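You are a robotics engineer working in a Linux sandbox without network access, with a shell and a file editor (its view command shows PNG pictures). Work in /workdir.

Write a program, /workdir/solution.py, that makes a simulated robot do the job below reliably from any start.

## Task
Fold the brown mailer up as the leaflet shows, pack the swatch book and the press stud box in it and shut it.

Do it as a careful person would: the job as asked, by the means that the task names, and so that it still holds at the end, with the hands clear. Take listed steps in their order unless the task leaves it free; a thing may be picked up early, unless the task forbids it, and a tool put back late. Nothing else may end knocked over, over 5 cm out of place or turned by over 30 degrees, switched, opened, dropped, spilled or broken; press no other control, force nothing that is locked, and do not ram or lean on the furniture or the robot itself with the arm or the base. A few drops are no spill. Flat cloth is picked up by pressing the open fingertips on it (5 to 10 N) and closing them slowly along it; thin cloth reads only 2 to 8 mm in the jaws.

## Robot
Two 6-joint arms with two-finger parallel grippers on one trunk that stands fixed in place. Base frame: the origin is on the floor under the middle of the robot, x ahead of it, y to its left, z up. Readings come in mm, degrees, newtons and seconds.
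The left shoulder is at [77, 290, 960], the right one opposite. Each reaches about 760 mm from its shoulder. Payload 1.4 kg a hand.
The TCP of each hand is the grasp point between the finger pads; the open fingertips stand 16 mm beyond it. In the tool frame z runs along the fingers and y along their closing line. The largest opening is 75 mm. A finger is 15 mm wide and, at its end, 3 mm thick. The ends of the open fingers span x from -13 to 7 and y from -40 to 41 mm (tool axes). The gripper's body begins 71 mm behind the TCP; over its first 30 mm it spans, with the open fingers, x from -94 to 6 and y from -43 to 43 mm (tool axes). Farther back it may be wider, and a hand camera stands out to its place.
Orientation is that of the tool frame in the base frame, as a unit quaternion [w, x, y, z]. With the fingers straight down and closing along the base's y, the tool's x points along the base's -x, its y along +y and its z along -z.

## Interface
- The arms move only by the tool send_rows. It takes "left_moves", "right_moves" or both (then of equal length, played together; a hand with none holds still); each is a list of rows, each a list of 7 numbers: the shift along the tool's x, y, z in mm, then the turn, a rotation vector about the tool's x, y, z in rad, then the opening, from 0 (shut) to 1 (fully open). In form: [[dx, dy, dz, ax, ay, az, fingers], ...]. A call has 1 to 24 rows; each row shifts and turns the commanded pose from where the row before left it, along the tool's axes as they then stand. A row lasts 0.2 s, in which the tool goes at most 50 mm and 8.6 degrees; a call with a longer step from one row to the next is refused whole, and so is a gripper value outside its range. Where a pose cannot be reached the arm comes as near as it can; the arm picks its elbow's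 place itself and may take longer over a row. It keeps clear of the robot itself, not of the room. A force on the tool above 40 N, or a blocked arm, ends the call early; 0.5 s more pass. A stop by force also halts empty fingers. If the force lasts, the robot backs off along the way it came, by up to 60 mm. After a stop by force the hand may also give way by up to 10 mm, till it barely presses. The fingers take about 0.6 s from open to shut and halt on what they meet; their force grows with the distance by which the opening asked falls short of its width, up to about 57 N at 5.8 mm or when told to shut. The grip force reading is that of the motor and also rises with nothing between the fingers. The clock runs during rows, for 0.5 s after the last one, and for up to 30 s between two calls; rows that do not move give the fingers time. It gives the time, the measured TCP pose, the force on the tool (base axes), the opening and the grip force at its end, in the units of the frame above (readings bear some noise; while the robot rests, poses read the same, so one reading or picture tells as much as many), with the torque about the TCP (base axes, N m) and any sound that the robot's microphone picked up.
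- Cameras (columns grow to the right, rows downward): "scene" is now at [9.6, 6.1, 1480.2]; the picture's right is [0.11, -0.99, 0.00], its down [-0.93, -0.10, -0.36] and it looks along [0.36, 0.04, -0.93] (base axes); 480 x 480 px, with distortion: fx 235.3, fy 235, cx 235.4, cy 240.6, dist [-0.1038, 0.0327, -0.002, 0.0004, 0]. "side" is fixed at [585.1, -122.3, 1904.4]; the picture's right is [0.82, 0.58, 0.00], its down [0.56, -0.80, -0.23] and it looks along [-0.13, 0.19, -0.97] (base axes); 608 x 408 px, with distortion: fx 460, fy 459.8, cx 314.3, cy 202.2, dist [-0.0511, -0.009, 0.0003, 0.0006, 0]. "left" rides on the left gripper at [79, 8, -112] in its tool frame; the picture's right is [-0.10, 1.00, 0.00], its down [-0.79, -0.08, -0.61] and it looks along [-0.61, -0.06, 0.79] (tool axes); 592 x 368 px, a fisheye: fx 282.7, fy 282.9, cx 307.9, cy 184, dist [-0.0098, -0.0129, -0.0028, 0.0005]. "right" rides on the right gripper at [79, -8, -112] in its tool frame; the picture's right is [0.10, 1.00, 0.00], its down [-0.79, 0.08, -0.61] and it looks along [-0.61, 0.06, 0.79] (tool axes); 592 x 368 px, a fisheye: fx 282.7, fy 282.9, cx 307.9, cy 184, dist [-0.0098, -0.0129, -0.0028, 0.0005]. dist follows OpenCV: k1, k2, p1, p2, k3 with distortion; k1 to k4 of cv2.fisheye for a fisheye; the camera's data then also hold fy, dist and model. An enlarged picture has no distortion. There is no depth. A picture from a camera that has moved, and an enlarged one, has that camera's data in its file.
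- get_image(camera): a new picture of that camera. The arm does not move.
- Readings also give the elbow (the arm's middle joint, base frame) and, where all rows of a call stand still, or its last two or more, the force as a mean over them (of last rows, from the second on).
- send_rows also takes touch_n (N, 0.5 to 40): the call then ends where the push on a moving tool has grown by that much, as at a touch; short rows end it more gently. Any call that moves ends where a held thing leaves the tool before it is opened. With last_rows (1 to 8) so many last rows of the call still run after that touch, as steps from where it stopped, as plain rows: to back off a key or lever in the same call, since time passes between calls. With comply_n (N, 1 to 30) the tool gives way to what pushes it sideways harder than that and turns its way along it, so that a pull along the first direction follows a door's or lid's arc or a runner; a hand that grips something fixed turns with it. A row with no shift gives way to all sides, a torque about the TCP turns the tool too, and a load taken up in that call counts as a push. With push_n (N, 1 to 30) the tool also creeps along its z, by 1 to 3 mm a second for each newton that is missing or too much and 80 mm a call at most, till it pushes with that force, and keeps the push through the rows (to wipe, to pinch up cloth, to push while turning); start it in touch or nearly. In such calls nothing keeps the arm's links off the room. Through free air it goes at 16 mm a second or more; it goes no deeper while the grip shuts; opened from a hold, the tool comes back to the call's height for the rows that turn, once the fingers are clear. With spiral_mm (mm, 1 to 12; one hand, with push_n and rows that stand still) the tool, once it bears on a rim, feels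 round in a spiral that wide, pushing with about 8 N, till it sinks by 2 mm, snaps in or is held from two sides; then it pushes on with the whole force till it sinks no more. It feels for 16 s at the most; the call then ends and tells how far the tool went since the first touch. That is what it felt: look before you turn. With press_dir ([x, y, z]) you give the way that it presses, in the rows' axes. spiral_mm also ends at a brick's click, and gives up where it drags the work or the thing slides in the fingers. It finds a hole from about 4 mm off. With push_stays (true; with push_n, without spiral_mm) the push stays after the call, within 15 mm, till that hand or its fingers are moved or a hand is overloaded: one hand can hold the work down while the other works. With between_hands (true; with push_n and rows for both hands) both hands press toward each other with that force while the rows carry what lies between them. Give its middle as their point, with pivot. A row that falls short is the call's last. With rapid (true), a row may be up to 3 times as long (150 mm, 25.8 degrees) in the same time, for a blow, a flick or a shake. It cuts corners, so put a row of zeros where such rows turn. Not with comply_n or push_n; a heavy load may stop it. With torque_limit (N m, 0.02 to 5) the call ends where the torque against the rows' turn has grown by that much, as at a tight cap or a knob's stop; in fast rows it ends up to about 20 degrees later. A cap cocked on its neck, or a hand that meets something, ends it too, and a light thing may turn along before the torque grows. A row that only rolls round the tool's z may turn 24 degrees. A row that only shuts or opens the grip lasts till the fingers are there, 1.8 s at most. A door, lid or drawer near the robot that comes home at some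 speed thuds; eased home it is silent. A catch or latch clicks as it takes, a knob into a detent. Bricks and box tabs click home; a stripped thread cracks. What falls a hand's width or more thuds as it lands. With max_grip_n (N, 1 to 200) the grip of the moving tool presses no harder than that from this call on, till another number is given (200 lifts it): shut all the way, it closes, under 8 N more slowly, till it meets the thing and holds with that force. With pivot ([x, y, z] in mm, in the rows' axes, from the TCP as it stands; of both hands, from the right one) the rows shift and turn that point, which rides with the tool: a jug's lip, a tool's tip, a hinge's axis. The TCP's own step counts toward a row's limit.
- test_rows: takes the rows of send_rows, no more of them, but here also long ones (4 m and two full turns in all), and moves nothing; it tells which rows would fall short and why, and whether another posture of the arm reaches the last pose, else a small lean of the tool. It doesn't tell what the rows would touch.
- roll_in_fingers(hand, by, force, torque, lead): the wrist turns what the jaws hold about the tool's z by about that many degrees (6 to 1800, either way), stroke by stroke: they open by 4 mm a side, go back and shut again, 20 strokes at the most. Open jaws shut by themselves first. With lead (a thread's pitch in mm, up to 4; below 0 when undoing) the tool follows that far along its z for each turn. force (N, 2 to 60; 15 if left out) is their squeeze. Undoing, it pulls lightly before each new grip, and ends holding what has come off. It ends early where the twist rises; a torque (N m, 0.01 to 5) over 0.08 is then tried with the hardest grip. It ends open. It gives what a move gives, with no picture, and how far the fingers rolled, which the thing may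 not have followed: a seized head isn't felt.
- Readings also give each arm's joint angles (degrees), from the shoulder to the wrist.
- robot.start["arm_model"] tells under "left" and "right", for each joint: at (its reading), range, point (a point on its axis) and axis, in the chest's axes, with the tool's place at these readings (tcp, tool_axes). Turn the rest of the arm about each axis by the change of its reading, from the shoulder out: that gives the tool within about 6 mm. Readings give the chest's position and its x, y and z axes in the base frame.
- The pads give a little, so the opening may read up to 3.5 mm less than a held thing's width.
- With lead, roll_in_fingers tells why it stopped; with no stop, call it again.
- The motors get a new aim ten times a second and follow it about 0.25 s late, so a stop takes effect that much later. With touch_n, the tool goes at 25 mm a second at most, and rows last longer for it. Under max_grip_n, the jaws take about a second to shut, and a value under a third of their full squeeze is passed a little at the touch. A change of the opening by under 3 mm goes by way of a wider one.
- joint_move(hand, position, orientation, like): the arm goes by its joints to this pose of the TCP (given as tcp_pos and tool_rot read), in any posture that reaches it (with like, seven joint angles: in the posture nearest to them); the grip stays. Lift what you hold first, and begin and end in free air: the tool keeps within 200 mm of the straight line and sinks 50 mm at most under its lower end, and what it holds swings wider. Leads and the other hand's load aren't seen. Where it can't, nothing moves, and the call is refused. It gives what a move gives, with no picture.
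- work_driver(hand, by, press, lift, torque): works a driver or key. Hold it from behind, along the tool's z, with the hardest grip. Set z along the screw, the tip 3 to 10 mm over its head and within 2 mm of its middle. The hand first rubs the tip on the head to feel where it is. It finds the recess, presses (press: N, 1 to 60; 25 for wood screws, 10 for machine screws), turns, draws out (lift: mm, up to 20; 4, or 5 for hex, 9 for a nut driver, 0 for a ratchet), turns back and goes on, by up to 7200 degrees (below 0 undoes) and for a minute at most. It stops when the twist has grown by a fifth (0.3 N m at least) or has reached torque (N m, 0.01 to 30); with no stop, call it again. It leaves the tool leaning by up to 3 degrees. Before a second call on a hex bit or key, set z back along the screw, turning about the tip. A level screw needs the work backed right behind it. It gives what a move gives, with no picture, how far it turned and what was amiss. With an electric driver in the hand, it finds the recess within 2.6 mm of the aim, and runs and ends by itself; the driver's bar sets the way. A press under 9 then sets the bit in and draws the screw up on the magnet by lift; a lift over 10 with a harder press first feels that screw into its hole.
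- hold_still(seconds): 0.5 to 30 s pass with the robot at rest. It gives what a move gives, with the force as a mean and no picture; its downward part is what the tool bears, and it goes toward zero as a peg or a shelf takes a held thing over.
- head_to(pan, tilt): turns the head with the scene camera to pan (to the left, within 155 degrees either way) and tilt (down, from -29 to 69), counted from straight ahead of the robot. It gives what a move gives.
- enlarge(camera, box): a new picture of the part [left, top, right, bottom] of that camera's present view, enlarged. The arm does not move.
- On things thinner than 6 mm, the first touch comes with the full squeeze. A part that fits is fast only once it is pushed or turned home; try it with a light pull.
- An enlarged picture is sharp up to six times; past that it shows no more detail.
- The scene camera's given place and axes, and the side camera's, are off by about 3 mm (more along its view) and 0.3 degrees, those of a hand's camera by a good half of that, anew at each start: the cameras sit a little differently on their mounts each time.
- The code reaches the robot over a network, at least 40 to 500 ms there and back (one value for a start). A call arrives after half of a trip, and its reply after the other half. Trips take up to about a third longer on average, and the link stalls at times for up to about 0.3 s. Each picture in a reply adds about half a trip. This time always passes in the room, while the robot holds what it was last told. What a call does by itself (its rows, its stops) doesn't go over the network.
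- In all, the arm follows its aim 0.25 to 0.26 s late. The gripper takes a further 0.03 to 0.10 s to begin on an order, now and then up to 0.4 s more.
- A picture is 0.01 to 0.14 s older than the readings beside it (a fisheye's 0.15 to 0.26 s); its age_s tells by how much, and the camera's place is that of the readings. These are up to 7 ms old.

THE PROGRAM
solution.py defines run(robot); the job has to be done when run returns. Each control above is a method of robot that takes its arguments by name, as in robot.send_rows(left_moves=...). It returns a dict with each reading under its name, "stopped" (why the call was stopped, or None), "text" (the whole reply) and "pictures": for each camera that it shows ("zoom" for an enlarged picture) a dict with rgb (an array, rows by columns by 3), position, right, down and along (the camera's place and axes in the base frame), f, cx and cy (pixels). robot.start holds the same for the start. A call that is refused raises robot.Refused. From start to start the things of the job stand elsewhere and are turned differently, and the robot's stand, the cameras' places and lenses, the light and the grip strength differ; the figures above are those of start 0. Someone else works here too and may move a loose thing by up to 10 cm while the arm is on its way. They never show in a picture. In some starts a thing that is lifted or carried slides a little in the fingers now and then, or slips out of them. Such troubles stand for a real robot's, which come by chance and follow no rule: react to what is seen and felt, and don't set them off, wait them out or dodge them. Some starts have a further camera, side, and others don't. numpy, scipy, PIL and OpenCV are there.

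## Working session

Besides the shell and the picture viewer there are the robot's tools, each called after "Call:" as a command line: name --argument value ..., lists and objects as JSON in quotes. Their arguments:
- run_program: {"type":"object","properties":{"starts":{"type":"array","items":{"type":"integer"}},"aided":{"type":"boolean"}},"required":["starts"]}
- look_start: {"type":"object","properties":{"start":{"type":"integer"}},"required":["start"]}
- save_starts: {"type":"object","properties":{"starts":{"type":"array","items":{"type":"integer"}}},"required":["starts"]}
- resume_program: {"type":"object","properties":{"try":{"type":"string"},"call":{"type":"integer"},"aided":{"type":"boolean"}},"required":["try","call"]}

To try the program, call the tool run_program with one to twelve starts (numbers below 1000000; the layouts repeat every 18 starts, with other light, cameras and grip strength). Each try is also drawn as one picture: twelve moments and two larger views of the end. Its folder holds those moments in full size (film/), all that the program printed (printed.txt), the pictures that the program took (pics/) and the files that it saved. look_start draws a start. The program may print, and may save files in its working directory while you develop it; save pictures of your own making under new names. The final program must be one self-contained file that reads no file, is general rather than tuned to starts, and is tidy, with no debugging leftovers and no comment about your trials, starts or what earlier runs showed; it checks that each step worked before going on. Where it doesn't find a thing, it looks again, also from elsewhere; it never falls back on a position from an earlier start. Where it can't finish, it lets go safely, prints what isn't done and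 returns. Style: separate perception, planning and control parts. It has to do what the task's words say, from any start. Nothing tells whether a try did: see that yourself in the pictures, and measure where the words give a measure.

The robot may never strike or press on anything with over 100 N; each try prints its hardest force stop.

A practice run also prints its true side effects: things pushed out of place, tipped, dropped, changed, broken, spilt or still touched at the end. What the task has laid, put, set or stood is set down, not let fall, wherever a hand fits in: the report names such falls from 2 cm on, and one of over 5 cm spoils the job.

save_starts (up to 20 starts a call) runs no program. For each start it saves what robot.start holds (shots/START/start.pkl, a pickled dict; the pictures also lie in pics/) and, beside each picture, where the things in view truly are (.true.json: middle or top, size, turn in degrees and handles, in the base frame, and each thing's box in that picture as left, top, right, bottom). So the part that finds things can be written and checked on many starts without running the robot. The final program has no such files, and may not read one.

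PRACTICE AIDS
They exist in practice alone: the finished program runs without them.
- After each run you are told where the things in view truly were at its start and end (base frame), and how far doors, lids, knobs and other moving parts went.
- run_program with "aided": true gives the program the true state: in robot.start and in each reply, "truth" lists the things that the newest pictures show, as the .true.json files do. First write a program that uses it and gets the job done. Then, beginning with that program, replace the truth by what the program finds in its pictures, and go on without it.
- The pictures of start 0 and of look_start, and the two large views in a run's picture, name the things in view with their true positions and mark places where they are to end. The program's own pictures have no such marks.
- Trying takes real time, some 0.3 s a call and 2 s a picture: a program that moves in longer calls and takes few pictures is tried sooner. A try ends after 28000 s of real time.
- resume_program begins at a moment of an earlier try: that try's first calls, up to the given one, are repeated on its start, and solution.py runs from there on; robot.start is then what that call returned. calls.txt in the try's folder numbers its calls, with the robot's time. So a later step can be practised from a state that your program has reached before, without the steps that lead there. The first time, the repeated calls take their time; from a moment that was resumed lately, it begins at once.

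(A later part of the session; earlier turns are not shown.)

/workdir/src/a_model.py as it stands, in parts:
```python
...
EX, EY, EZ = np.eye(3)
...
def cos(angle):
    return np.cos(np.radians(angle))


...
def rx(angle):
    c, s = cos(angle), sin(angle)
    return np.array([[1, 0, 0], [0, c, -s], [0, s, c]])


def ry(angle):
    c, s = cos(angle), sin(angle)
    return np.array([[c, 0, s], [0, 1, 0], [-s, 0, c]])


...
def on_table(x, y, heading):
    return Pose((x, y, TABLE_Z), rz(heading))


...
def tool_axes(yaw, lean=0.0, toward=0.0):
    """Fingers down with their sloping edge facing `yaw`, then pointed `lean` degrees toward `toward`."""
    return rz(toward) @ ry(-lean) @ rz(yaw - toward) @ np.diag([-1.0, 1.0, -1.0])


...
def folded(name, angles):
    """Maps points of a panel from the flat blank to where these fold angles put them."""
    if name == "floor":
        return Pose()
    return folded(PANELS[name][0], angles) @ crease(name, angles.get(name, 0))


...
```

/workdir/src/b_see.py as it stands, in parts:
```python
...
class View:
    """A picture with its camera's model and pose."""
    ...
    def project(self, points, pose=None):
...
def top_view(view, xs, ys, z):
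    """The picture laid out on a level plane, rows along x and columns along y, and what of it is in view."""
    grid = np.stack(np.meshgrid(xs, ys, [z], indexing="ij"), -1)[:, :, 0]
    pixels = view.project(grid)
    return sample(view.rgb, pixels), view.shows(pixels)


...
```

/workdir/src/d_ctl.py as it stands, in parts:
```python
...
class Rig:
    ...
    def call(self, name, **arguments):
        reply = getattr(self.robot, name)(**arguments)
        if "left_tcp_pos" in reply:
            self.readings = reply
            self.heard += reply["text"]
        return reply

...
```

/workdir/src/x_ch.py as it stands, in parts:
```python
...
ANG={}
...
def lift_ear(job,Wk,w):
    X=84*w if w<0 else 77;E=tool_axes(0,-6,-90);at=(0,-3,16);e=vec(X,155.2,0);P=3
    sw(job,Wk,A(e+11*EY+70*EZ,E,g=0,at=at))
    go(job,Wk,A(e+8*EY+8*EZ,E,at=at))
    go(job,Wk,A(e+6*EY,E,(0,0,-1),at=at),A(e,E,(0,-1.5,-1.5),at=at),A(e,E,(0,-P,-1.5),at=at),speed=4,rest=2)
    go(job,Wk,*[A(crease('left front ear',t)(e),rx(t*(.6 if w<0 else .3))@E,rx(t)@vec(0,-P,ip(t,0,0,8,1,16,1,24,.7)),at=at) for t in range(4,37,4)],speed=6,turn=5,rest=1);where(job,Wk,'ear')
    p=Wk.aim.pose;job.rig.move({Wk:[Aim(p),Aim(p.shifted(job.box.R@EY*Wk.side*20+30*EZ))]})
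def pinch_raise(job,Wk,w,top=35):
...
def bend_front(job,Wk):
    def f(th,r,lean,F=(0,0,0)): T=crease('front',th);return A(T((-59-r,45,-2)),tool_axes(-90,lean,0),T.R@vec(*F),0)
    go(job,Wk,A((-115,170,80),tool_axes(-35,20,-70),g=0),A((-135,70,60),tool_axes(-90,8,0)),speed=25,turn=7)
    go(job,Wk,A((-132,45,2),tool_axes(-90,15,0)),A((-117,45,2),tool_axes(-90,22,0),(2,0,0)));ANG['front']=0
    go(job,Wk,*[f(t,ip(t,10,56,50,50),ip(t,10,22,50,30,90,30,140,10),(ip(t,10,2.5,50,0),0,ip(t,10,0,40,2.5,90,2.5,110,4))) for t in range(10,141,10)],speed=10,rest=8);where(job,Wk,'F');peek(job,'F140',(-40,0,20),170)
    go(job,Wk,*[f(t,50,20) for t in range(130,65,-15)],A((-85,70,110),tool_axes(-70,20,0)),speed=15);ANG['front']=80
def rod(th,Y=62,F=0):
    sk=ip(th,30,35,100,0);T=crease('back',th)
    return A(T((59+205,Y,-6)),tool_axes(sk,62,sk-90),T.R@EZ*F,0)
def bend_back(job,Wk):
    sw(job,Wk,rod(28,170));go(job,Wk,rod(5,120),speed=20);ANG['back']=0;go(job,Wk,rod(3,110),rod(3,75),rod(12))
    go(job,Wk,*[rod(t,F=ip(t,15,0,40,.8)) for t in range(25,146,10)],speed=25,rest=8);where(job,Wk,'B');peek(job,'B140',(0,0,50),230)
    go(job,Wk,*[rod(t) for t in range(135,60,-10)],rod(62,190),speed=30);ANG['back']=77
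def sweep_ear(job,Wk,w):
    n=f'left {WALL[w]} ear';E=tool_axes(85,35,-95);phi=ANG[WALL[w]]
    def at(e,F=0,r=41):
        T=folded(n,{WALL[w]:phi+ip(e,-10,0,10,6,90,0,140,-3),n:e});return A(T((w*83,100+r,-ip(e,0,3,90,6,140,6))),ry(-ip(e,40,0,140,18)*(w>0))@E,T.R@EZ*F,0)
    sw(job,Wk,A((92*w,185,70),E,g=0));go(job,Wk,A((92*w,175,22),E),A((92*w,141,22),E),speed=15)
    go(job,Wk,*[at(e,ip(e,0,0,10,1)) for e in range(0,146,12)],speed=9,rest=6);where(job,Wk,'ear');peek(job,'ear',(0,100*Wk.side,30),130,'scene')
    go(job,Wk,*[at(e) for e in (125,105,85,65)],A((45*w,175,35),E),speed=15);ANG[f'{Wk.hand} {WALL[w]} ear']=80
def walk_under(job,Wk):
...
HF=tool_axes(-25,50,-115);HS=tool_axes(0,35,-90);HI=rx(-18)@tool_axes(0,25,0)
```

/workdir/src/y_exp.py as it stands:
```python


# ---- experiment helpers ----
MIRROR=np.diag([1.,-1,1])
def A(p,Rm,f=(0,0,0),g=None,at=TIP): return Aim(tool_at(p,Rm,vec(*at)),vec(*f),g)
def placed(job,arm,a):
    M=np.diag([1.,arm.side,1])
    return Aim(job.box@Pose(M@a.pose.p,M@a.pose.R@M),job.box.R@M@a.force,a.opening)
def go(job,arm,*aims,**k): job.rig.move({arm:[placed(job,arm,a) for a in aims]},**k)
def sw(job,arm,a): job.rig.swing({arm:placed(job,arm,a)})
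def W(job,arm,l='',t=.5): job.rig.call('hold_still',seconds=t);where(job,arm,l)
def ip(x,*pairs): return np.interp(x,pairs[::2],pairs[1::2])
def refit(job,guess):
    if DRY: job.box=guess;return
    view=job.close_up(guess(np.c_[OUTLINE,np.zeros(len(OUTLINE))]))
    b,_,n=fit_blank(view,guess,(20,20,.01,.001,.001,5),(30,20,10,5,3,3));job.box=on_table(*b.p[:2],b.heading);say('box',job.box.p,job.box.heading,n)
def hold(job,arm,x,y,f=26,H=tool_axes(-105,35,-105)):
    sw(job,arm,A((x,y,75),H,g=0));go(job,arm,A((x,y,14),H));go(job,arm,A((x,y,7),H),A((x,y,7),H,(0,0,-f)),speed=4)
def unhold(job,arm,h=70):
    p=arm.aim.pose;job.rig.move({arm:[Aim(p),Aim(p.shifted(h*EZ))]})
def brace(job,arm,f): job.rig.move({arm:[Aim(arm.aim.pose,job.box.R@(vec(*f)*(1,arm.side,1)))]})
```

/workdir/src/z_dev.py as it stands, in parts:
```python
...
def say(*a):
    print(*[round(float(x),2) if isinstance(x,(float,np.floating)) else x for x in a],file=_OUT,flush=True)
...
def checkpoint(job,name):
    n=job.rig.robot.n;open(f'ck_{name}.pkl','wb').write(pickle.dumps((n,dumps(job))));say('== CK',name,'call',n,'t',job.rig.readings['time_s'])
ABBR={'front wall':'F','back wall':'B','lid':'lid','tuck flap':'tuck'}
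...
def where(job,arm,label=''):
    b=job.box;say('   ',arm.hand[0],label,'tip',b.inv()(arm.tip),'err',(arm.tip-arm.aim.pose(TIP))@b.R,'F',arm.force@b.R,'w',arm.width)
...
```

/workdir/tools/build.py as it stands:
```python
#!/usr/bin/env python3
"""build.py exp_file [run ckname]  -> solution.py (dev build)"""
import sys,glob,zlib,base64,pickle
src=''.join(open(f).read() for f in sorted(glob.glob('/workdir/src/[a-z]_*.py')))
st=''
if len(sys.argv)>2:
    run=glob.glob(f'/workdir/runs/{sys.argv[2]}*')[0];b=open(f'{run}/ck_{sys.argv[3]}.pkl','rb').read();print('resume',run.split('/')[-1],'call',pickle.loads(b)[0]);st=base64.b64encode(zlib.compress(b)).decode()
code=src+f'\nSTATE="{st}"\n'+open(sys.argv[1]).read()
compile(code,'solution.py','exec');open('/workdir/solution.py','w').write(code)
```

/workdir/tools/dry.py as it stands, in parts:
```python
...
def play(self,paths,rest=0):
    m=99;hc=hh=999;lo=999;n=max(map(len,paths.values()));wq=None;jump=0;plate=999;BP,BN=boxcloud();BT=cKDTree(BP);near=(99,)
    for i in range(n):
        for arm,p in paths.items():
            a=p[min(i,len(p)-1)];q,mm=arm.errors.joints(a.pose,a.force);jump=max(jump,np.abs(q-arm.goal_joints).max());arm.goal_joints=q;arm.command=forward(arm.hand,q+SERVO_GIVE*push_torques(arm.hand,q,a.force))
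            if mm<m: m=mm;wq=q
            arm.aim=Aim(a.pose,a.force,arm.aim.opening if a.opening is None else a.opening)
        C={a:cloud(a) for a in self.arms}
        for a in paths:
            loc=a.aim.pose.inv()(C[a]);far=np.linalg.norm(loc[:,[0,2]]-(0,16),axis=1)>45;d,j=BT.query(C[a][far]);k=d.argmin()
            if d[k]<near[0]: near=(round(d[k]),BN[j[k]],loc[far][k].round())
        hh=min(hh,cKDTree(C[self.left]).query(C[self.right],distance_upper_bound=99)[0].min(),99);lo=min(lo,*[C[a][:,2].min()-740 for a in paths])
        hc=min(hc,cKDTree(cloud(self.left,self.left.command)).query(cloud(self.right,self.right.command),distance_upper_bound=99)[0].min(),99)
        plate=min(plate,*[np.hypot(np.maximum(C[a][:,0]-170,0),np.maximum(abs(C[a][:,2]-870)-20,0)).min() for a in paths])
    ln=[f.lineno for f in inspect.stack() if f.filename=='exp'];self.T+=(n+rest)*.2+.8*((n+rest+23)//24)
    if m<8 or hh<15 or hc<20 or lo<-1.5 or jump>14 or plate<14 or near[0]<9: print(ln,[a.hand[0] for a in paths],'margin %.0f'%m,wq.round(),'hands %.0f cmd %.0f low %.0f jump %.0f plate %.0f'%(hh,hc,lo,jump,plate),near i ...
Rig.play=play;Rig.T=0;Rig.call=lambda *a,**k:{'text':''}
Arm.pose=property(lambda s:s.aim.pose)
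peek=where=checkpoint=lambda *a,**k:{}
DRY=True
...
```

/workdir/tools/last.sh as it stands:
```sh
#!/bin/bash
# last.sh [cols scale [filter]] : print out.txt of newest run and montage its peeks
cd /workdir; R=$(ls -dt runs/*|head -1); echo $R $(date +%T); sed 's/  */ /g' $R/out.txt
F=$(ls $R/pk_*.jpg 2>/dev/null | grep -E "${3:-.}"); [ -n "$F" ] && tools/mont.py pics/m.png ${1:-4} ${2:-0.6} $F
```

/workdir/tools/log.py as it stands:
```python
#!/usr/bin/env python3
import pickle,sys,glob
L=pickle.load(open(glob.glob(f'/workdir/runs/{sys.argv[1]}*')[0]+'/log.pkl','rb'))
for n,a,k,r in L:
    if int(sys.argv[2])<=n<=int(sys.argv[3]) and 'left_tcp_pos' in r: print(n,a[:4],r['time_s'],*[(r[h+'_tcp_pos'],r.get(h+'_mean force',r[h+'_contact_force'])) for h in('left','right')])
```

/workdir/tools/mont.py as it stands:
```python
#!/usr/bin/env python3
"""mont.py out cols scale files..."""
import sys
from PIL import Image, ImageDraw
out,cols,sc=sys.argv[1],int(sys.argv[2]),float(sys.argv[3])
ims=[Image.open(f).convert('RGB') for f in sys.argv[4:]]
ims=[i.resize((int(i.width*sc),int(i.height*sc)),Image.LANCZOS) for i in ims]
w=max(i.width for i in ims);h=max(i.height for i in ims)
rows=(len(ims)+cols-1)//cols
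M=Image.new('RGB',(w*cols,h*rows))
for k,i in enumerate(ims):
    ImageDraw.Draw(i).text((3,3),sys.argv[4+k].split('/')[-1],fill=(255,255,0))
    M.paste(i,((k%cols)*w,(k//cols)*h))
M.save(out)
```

View /workdir/pics/m.png

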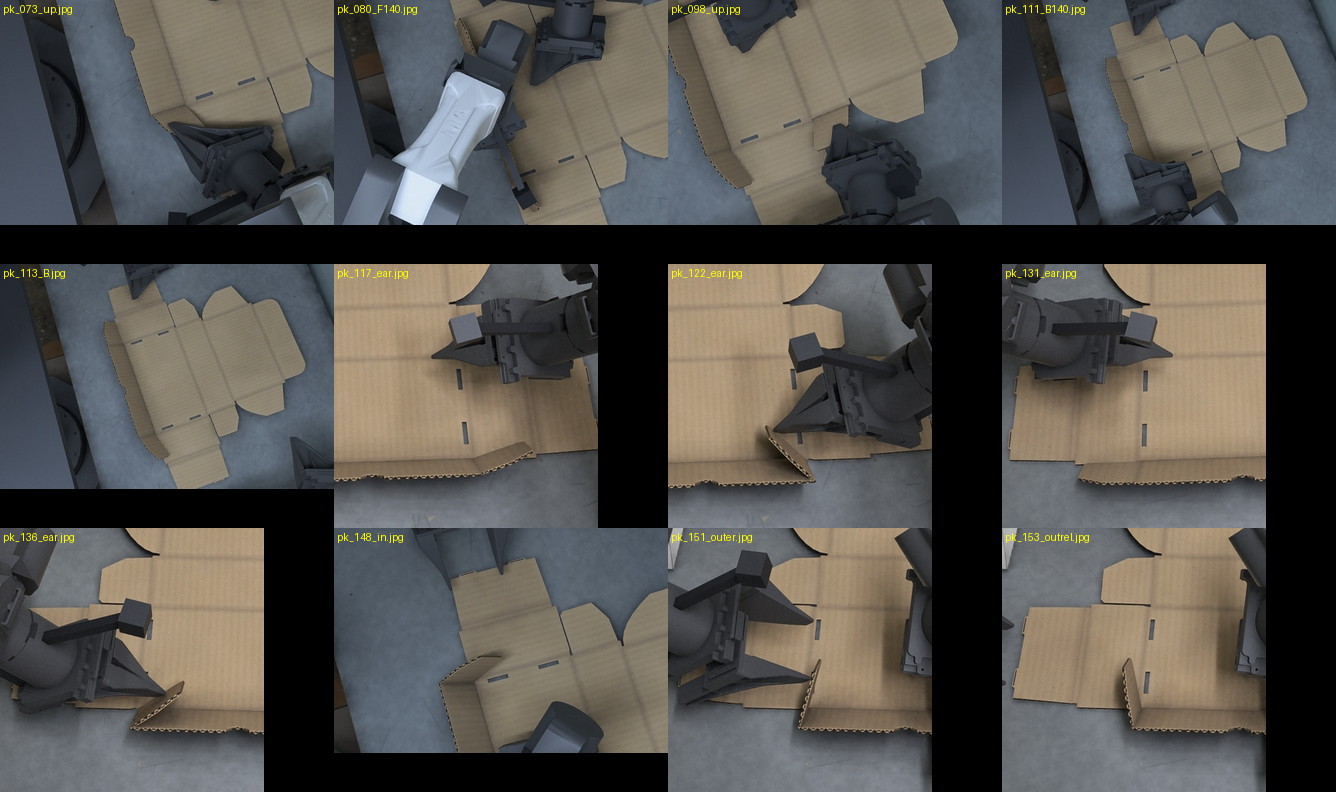

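```bash
cd /workdir
tools/log.py 025 103 112; sed -n '104,131p' runs/025_start13/calls.txt | cut -c1-100 | head -5; python3 - <<'E'
import json,glob
for s in range(18):
    d={}
    for f in glob.glob(f'/workdir/shots/{s}/pics/*.true.json'):
        j=json.load(open(f))
        for t in (j if isinstance(j,list) else j['things']): d[t['name']]=t
    o=[]
    for n in('brown mailer','swatch book','press stud box','mailer leaflet'):
        t=d.get(n);o.append(f"{t['centre'][0]:.0f},{t['centre'][1]:.0f},{t['yaw']:.0f}" if t else '-')
    print(s,*o,[ (n,[round(v) for v in t.get('centre',t.get('top'))]) for n,t in d.items() if 'mailer' not in n and n not in('swatch book','press stud box') and 'goal' not in n],sep=' | ')
print(d['mailer leaflet'])
E
```

```text
103 send 209.7 ([388.4, 198.3, 829.5], [-1.3, -0.4, 0.1]) ([482.7, -175.4, 813.2], [-0.4, -0.8, -0.4])
104 send 211.6 ([387.0, 198.2, 770.1], [0.1, -0.2, 0.4]) ([482.8, -175.4, 813.3], [-0.2, -0.2, -0.1])
105 send 214.1 ([385.6, 201.9, 758.4], [-0.8, -0.4, 20.9]) ([482.7, -175.5, 814.0], [0.0, 0.0, -0.5])
106 send 216.6 ([385.5, 201.7, 758.5], [-2.1, -0.2, 19.1]) ([633.4, -181.6, 843.8], [-0.4, -1.2, 1.0])
107 send 218.2 ([385.5, 201.6, 758.5], [-0.8, -0.2, 18.6]) ([652.6, -130.9, 762.0], [-2.4, 0.7, 0.9])
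108 send 220.5 ([385.5, 201.7, 758.5], [-0.9, -0.4, 19.6]) ([650.8, -77.8, 784.1], [1.5, -1.4, -1.7])
109 send 224.7 ([385.5, 201.7, 758.5], [0.0, -1.1, 19.5]) ([426.2, -78.3, 955.6], [2.2, 0.5, 0.0])
110 send 228.8 ([385.5, 201.7, 758.5], [-1.23, 0.06, 19.57]) ([288.4, -80.8, 874.3], [0.18, -0.36, 0.32])
112 send 234.0 ([385.5, 201.6, 758.5], [-0.9, 0.6, 19.4]) ([555.2, -205.8, 931.8], [-2.3, 1.2, 0.4])
104 211.6 s send_rows
105 214.1 s send_rows
106 216.6 s send_rows
107 218.2 s send_rows
108 220.5 s send_rows
0 | 440,-5,-108 | 331,342,61 | 516,-269,105 | - | []
1 | 400,24,-99 | 398,350,32 | 481,-319,-173 | - | []
2 | 415,211,-69 | 391,497,119 | 476,-161,99 | - | []
3 | 408,-2,-106 | 296,306,-159 | 456,-359,-36 | - | []
4 | 392,17,-78 | 392,331,174 | 499,-304,-152 | - | []
5 | 456,117,-97 | 532,516,62 | 630,-116,72 | - | []
6 | 328,57,-76 | 408,424,2 | 271,-205,159 | - | []
7 | 479,-136,-58 | 429,239,146 | 459,-430,-15 | - | []
8 | 332,136,-100 | 357,505,-29 | 373,-166,-59 | - | []
9 | 299,81,-103 | 353,396,-120 | 409,-326,104 | 599,417,-92 | []
10 | 390,-3,59 | 303,355,80 | 442,-241,157 | - | []
11 | 420,137,-108 | 454,479,60 | 447,-227,63 | - | []
12 | 460,-30,-135 | 291,213,153 | 392,-276,-4 | - | []
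13 | 373,2,-81 | 355,390,65 | 308,-296,6 | - | []
14 | 449,0,-120 | 392,325,-17 | 594,-284,61 | - | []
15 | 317,162,-80 | 387,491,-84 | 477,-104,98 | - | []
16 | 442,-33,-18 | 366,463,-75 | 308,-236,83 | - | []
17 | 436,-67,-41 | 352,316,-63 | 365,-264,26 | - | []Traceback (most recent call last):
  File "<stdin>", line 11, in <module>
KeyError: 'mailer leaflet'
```

View /workdir/runs/025_start13/film.png

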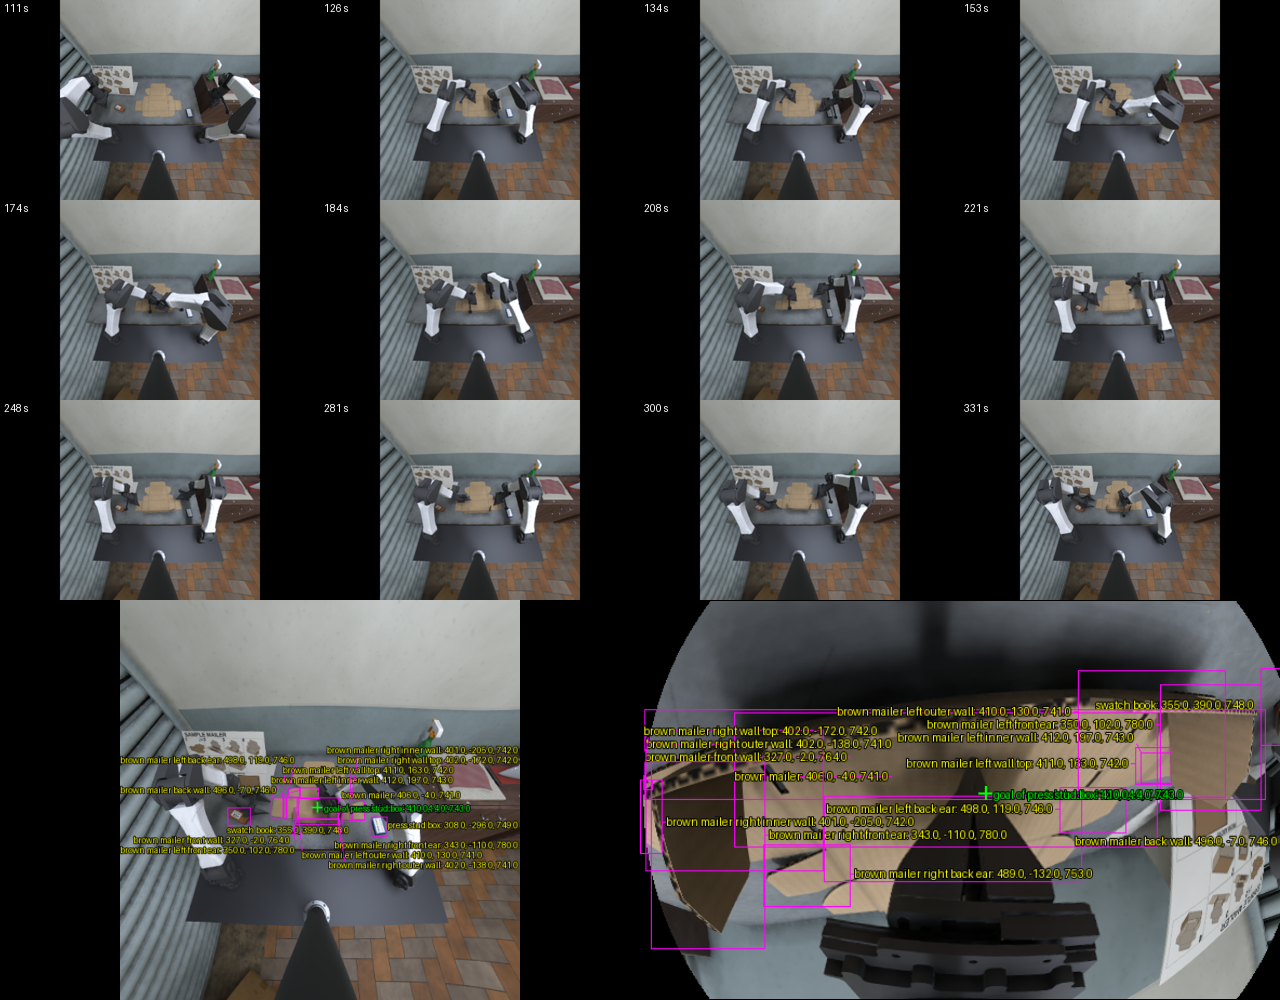

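```bash
cd /workdir && cat > tools/lib.py <<'E'
import sys,glob,pickle,json
exec(''.join(open(f).read() for f in sorted(glob.glob('/workdir/src/[a-z]_*.py'))))
E
cat > /tmp/tv.py <<'E'
exec(open('/workdir/tools/lib.py').read())
ims=[]
for s in range(18):
    st=pickle.load(open(f'/workdir/shots/{s}/start.pkl','rb'));P=st['pictures'];v=View(P.get('side') or P['scene'])
    xs=np.arange(1000,100,-4.);ys=np.arange(900,-700,-4.)
    im=np.ascontiguousarray(top_view(v,xs,ys,740)[0][...,::-1]).astype('uint8')
    for x in (200,400,600): cv2.line(im,(0,(1000-x)//4),(399,(1000-x)//4),(0,255,0),1)
    for y in (-400,0,400): cv2.line(im,((900-y)//4,0),((900-y)//4,224),(0,255,0),1)
    cv2.putText(im,f"{s}{'S' if 'side' in P else ''}",(3,15),0,.5,(0,255,255),1);ims.append(im)
ims+=[ims[0]*0]*2
cv2.imwrite('/workdir/pics/m.png',np.vstack([np.hstack(ims[i:i+4]) for i in range(0,20,4)]))
E
python3 /tmp/tv.py
```

```text
(no output)
```

View /workdir/pics/m.png

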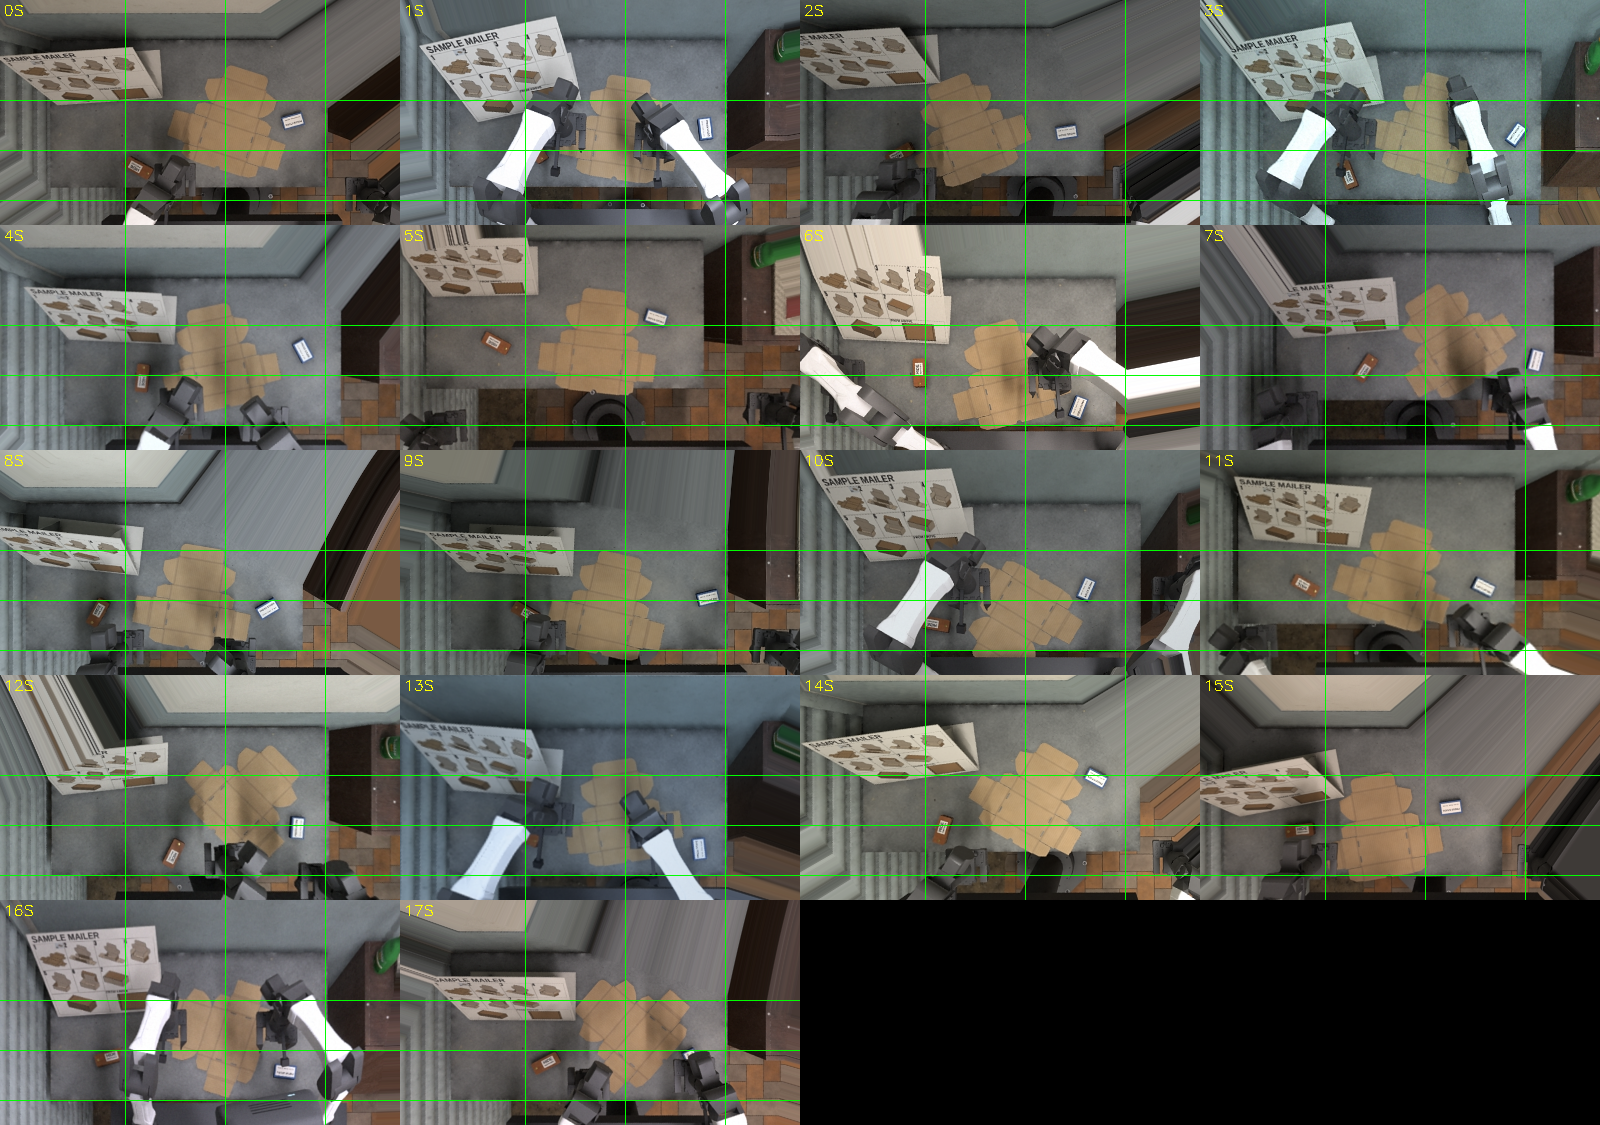

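```bash
cd /workdir
python3 - <<'E'
s=open('tools/dry.py').read()
s=s.replace("near=(99,)\n","near=(99,);leaf=99\n").replace("        hh=min(hh,","        c=C[self.left];leaf=min(leaf,np.max([(500+.5*(c[:,2]-740)-c[:,0])*.9,200-c[:,1],c[:,2]-1005],0).min()) if self.left in paths else 99\n        hh=min(hh,")
s=s.replace("or near[0]<9:","or near[0]<9 or leaf<15:").replace("near if near[0]<9 else '')","near if near[0]<9 else '','LEAF %.0f'%leaf if leaf<15 else '')")
s=s.replace("peek=where=","track=peek=where=")
open('tools/dry.py','w').write(s)
s=open('src/y_exp.py').read()
s+='''def track(job):
    c=job.scene.project(job.box((0,0,0)));r=job.rig.call('enlarge',camera='scene',box=[int(v) for v in np.r_[c-72,c+72]])
    for t in r['truth']:
        if t['name']=='brown mailer': job.box=on_table(t['centre'][0]+2.8,t['centre'][1]-2,t['yaw']+90)
    say('[%d] track'%job.rig.robot.n,job.box.p[:2],job.box.heading,' '.join(f"{ABBR[t['name'][13:]]}={t['now']:.0f}" for t in sorted(r['truth'],key=lambda t:t['name']) if 'moves' in t and abs(t['now'])>1.5))
    cv2.imwrite('pk_%03d_track.jpg'%job.rig.robot.n,r['pictures']['zoom']['rgb'][...,::-1])
'''
open('src/y_exp.py','w').write(s)
s=open('src/x_ch.py').read()
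s=s.replace("ip(t,10,56,50,50),ip","ip(t,10,56,50,52),ip").replace("90,2.5,110,4))) for t in range(10,141,10)],speed=10","80,2.5,95,6.5,115,6.5,140,4))) for t in [*range(10,81,10),*range(90,141,5)]],speed=10")
s=s.replace("tool_axes(sk,62,sk-90)","tool_axes(sk,ip(th,10,62,35,78),sk-90)").replace("rod(3,75),rod(12))","rod(3,75),rod(12,60))").replace("rod(t,F=ip(t,15,0,40,.8))","rod(t,ip(t,12,60,40,30),ip(t,15,0,40,.8))").replace("*[rod(t) for t in range(135,60,-10)],rod(62,190)","*[rod(t,35) for t in range(135,60,-10)],rod(62,170)")
s=s.replace("E=tool_axes(85,35,-95);phi","E=ry(-18*(w>0))@tool_axes(85,35,-95);phi").replace("ry(-ip(e,40,0,140,18)*(w>0))@E","E")
s+='''
def hold_inside(job,arm,f=17): sw(job,arm,A((-10,150,115),rx(-25)@tool_axes(30,20,0),g=0));sw(job,arm,A((0,15,105),HI,g=0));hold(job,arm,0,8,f,HI)
def leave_inside(job,arm): unhold(job,arm,105);sw(job,arm,A((-10,170,115),rx(-25)@tool_axes(30,20,0),g=0))
'''
open('src/x_ch.py','w').write(s)
E
cat > exp/e18.py <<'E'
def experiment(job):
    rig=job.rig;L,R=rig.arms
    hold(job,L,25,25,15,HF)
    lift_ear(job,R,-1);pinch_raise(job,R,-1);brace(job,L,(-2.5,0,-13));bend_front(job,R)
    unhold(job,L);hold(job,L,10,15,17,rx(-25)@tool_axes(0,15,0));sw(job,R,A((60,190,90),tool_axes(0,20,-90)));track(job);checkpoint(job,'F')
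    lift_ear(job,R,1);pinch_raise(job,R,1,40)
    unhold(job,L,100);hold(job,L,0,190,17,rx(-35)@tool_axes(0,10,0));track(job);bend_back(job,R);track(job);checkpoint(job,'B')
    unhold(job,L);hold_inside(job,L)
    for w in(1,-1): sweep_ear(job,R,w)
    leave_inside(job,L);hold_inside(job,R);track(job)
    for w in(1,-1): sweep_ear(job,L,w)
    track(job);checkpoint(job,'E')
    walk_under(job,L);checkpoint(job,'O')
E
tools/dry.py exp/e18.py 016 canon | grep -E "margin|dry|Err"; tools/build.py exp/e18.py 016 canon
```

```text
[3] ['l'] margin 16 [-17.   7. 105.  72.  86. -15.] hands 99 cmd 99 low 73 jump 5 plate 129  LEAF 7
[11] ['l'] margin 27 [  2.  47. 105.  14.  55.  91.] hands 99 cmd 99 low 18 jump 2 plate 210  LEAF -4
[11] ['l'] margin 14 [ 14.  38. 121.   0.  59. 104.] hands 65 cmd 80 low 19 jump 3 plate 171  LEAF 4
dry ok, time 229
resume 016_start13 call 58
```

Call:
resume_program --try "016_start13" --call 58 --aided true

```text
start 13: the program ran to its end; ended at 343 s after 105 calls; force stops 0; side effects: mailer is still touched; picture: runs/026_start13/film.png
truly, at the start (base frame, mm): brown mailer middle [373.0, 2.0, 741.0], turned -81.0 degrees; swatch book middle [355.0, 390.0, 748.0], turned 65.0 degrees; brown mailer inside top [377.0, 2.0, 743.0], turned -81.0 degrees; press stud box middle [308.0, -296.0, 749.0], turned 6.0 degrees; brown mailer left wall top middle [347.0, 168.0, 741.0], turned to 0.0 degrees (shut 90.0, open 0.0); brown mailer left inner wall middle [342.0, 200.0, 741.0], turned to 0.0 degrees (shut 90.0, open 0.0); brown mailer left outer wall middle [353.0, 134.0, 741.0], turned to -0.0 degrees (shut 90.0, open 0.0); brown mailer left back ear middle [441.0, 140.0, 741.0], turned to 0.0 degrees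 (shut 90.0, open 0.0); brown mailer left front ear middle [267.0, 113.0, 741.0], turned to -0.0 degrees (shut 90.0, open 0.0); brown mailer right front ear middle [305.0, -136.0, 741.0], turned to -0.0 degrees (shut 90.0, open 0.0); brown mailer right outer wall middle [394.0, -131.0, 741.0], turned to -0.0 degrees (shut 90.0, open 0.0); brown mailer right wall top middle [399.0, -164.0, 741.0], turned to 0.0 degrees (shut 90.0, open 0.0); brown mailer front wall middle [285.0, -12.0, 741.0], turned to 0.0 degrees (shut 90.0, open 0.0); brown mailer left lid wing middle [532.0, 142.0, 741.0], turned to 0.0 degrees (shut 90.0, open 0.0); brown mailer right inner wall middle [404.0, -197.0, 741.0], turned to 0.0 degrees (shut 90.0, open 0.0); brown mailer back wall middle [462.0, 15.0, 741.0], turned to -0.0 degrees (shut 90.0, open 0.0)
truly, at the end (base frame, mm): brown mailer middle [400.0, -14.0, 741.0], turned -86.0 degrees; swatch book middle [355.0, 390.0, 748.0], turned 65.0 degrees; brown mailer inside top [404.0, -14.0, 743.0], turned -86.0 degrees; press stud box middle [308.0, -296.0, 749.0], turned 6.0 degrees; brown mailer front wall middle [326.0, -20.0, 768.0], turned to 61.2 degrees (shut 90.0, open 0.0); brown mailer left inner wall middle [387.0, 155.0, 813.0], turned to 1.8 degrees (shut 90.0, open 0.0); brown mailer back wall middle [472.0, -9.0, 769.0], turned to 64.1 degrees (shut 90.0, open 0.0); brown mailer left wall top middle [389.0, 135.0, 786.0], turned to 9.1 degrees (shut 90.0, open 0.0); brown mailer right front ear middle [356.0, -126.0, 779.0], turned to 72.8 degrees (shut 90.0, open 0.0); brown mailer right back ear middle [456.0, -118.0, 779.0], turned to 73.1 degrees (shut 90.0, open 0.0); brown mailer left front ear middle [341.0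, 88.0, 779.0], turned to 75.4 degrees (shut 90.0, open 0.0); brown mailer right outer wall middle [409.0, -148.0, 742.0], turned to 0.4 degrees (shut 90.0, open 0.0); brown mailer left outer wall middle [390.0, 111.0, 763.0], turned to 43.2 degrees (shut 90.0, open 0.0); brown mailer left back ear middle [441.0, 96.0, 779.0], turned to 73.0 degrees (shut 90.0, open 0.0); brown mailer lid middle [507.0, -7.0, 849.0], turned to 3.3 degrees (shut 90.0, open 0.0); brown mailer right wall top middle [412.0, -182.0, 742.0], turned to 0.7 degrees (shut 90.0, open 0.0)
truly, parts that move: brown mailer left wall top turns from 90 (shut) to 0 (open) degrees: 0 at the start, -0.6 to 14 on the way, 9.1 at the end; brown mailer left inner wall turns from 90 (shut) to 0 (open) degrees: 0 at the start, -0.1 to 13.7 on the way, 1.8 at the end; brown mailer left outer wall turns from 90 (shut) to 0 (open) degrees: -0 at the start, -0 to 89.9 on the way, 43.2 at the end; brown mailer left back ear turns from 90 (shut) to 0 (open) degrees: 0 at the start, -7 to 135.8 on the way, 73 at the end; brown mailer left front ear turns from 90 (shut) to 0 (open) degrees: -0 at the start, -0.8 to 139.4 on the way, 75.4 at the end; brown mailer right front ear turns from 90 (shut) to 0 (open) degrees: -0 at the start, -0 to 136.4 on the way, 72.8 at the end; brown mailer right outer wall turns from 90 (shut) to 0 (open) degrees: -0 at the start, -3.8 to 0.4 on the way, 0.4 at the end; brown mailer right wall top turns from 90 (shut) to 0 (open) degrees: 0 at the start, 0 to 2.9 on the way, 0.7 at the end
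```

```bash
cd /workdir && tools/last.sh 5 0.5 "track|140|ear|in|out"
```

```text
runs/026_start13 16:59:04
 r ear tip [ -87.1 -149.4 32.5] err [-3.1 -1.3 -1.6] F [ 1.2 4. -0.9] w 0.0
 r pinch tip [-101.8 -119.9 16.3] err [ 2.2 -0.9 0.2] F [-1.2 1.2 -0.3] w 2.0
 r up tip [ -87.6 -119.6 37.8] err [ 1.8 -0.7 0. ] F [2. 0.1 0.5] w 2.0
[73] up box d[-3. 2. 1.] a0 t0 F=32 Rfe=38
 r F tip [-32.2 -50.6 36.6] err [-10.9 -5.6 -0.9] F [ 4.1 0.7 -3. ] w 0.0
[82] F140 box d[1. 1. 1.] a2 t0 F=126 Lbe=1 Rt=1
[89] track [398.8 -3. ] 3.0 F=68 Rfe=9
== CK F call 89 t 180.6
 r ear tip [ 78.7 -132.6 29.1] err [ 1.7 15.8 -4.5] F [ 1.5 0.9 -0.6] w 0.0
 r pinch tip [ 100.1 -120.7 16.8] err [-3.9 -1.7 0.6] F [ 2.7 0.8 -1.2] w 2.0
 r up tip [ 82.7 -121.3 39.4] err [-1.3 -2.4 -2.3] F [-3.2 0.7 3.2] w 2.0
[101] up box d[-3. 2. 1.] a0 t0 B=40 F=68 Lbe=1 Rbe=38 Rfe=9 Rt=1
[109] track [398.8 -3. ] 3.0 B=14 Rbe=18 Rfe=9
 r B tip [-100.4 -32.1 125.2] err [ 4.3 -2.1 0.1] F [-0.9 1.4 -1.4] w 0.0
[115] B140 box d[-3. 2. 2.] a0 t0 B=135 F=68 Lbe=-1 Lw=1 Rfe=9 Rw=1 lid=14 tuck=2
[117] track [398.8 -3. ] 3.0 B=70 F=68 lid=4 Rbe=8
== CK B call 117 t 240.9
 r ear tip [ 41.4 -73.4 33.4] err [ 4.8 -2.2 0.6] F [ 1.5 0.9 -0.5] w 0.0
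[127] ear box d[-3. 2. 1.] a0 t0 B=62 F=68 Lbe=-1 Rbe=137 Rfe=9 Ri=1 Rt=1 Rw=1 lid=4
 r ear tip [-36. -73.1 32.2] err [-0.9 -1.8 0.6] F [-1.3 0.8 0.6] w 0.0
[132] ear box d[-3. 2. 1.] a0 t0 B=62 F=61 Lbe=-1 Rbe=74 Rfe=136 Ri=1 Rt=1 lid=4
[141] track [398.8 -4. ] 3.0 B=62 F=61 lid=4 Rbe=74 Rfe=74
 l ear tip [39.1 72. 35.6] err [2.5 0.8 2.7] F [ 0.9 -1. -0.4] w 0.0
[145] ear box d[-3. 2. 1.] a0 t0 B=65 F=61 Lbe=136 Lw=1 Rbe=74 Rfe=74 lid=4
 l ear tip [-39.2 72.9 32.8] err [-4.1 1.7 1.2] F [-1.4 -0.9 0.4] w 0.0
[150] ear box d[-3. 2. 1.] a0 t0 B=65 F=61 Lbe=73 Lfe=139 Rbe=74 Rfe=74 Rt=1 lid=4
[152] track [398.8 -4. ] 3.0 B=65 F=61 Lbe=73 Lfe=75 lid=4 Rbe=74 Rfe=74
== CK E call 152 t 319.3
 l touch tip [ -1.4 248.7 2.5] err [-3.3 1.8 0.9] F [ 1.6 -4.4 -3.3] w 59.8
[158] in box d[-3. 2. 1.] a0 t0 B=65 F=61 Lbe=73 Lfe=75 Li=14 Lo=5 Lt=14 Rbe=74 Rfe=74 Rt=1 lid=4
 l outer tip [ 1.8 97.8 58.5] err [ 1.8 -2.5 9.5] F [-0.1 -1.9 -1.7] w 60.0
[161] outer box d[ 1. -10. 1.] a1 t0 B=64 F=61 Lbe=90 Lfe=90 Li=2 Lo=90 Lt=9 Lw=1 Rbe=73 Rfe=73 lid=3
[163] outrel box d[ 1. -10. 1.] a1 t0 B=64 F=61 Lbe=73 Lfe=75 Li=2 Lo=43 Lt=9 Rbe=73 Rfe=73 lid=3
== CK O call 163 t 343.0
```

View /workdir/pics/m.png

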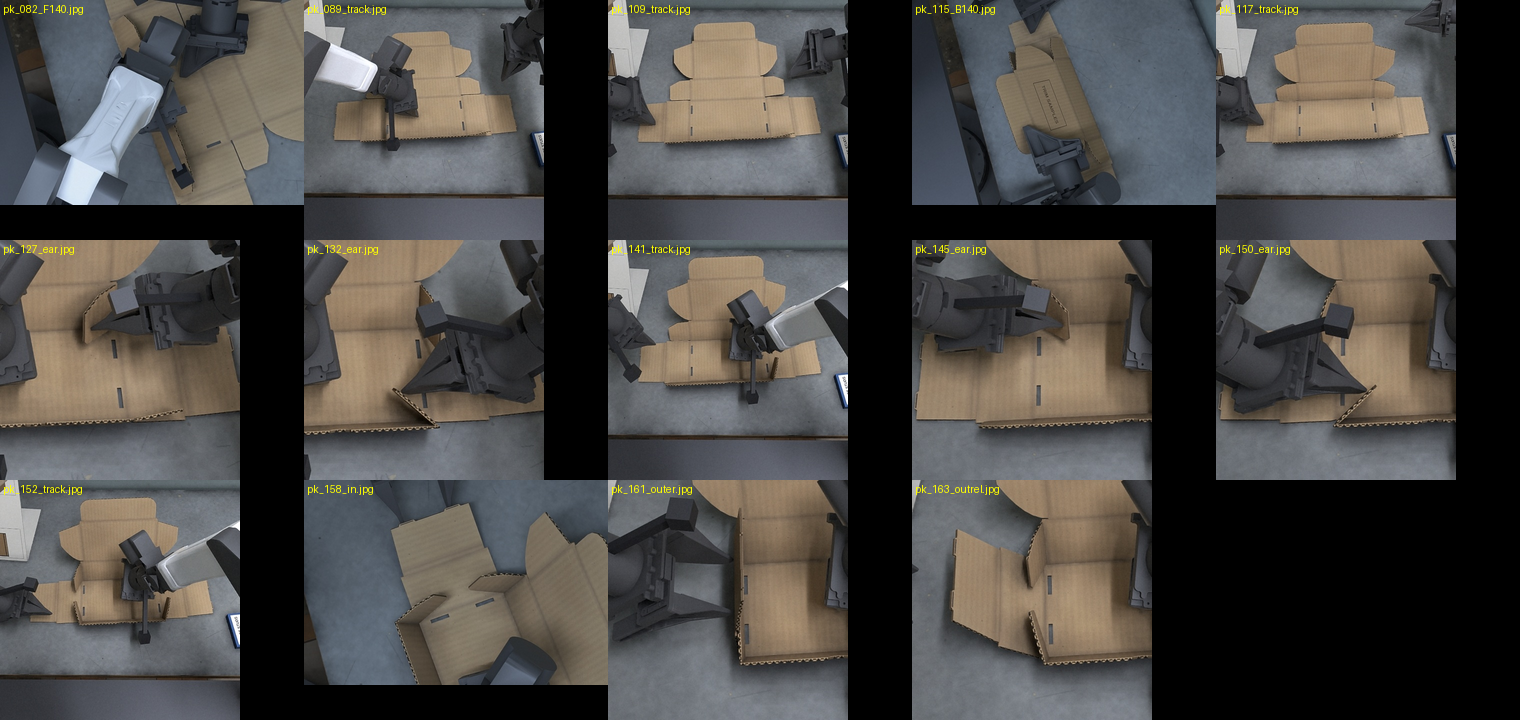

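```bash
cd /workdir
cat >> src/x_ch.py <<'E'
def roll_aim(o,t,i,F=0,r=44,off=1.5,roll=15,g=None,X=0):
    T=folded('left inner',{'left outer':o,'left top':t,'left inner':i});p=T((X,171+r,-off))
    if g is None: g=58 if t<89 else min(58,(106-p[1])/cos(roll))
    return A(p,rx(-roll)@tool_axes(0,25,0),T.R@EZ*F,g,at=(0,-g/2,14))
def roll_over(job,Wk):
    sw(job,Wk,roll_aim(25,0,0,r=75,roll=20));go(job,Wk,roll_aim(35,0,0,off=10,roll=20))
    go(job,Wk,*[roll_aim(o,5,0,ip(o,45,0,90,1),off=6,roll=20) for o in range(40,91,10)],*[roll_aim(90,t,0,2,off=3) for t in range(15,91,15)],speed=10,rest=3);where(job,Wk,'t90');peek(job,'t90',(0,100*Wk.side,30),130,'scene')
    for i in(25,50,70):
        go(job,Wk,roll_aim(90,90,i-12,4),roll_aim(90,90,i,4 if i<60 else 2,roll=ip(i,40,15,70,8)),speed=5,rest=3);where(job,Wk,'i');peek(job,f'i{i}',(0,100*Wk.side,30),130,'scene');peek(job,'h',cam=Wk.hand)
    go(job,Wk,A((0,100,20),tool_axes(0,25,0),g=5),speed=3,rest=5);where(job,Wk,'pinch');peek(job,'pinch',(0,100*Wk.side,30),130,'scene')
    go(job,Wk,A((0,100,20),tool_axes(0,25,0),g=40),rest=3);go(job,Wk,A((-10,100,110),tool_axes(0,25,0)));sw(job,Wk,A((0,230,120),tool_axes(0,10,0)));peek(job,'end',(0,50*Wk.side,30),130,'scene')
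E
cat > exp/e19.py <<'E'
def experiment(job):
    rig=job.rig;L,R=rig.arms;ANG.update(front=80,back=85)
    track(job);roll_over(job,L);checkpoint(job,'L')
E
tools/dry.py exp/e19.py 026 O | grep -E "margin|dry|Err"; tools/build.py exp/e19.py 026 O
```

```text
[3] ['l'] margin 55 [ 32.  30. 120.   9.  99.  38.] hands 14 cmd 73 low 16 jump 2 plate 70  
[3] ['l'] margin 58 [ 33.  31. 117.  14. 103.  38.] hands 14 cmd 73 low 17 jump 0 plate 70  
dry ok, time 26
resume 026_start13 call 163
```

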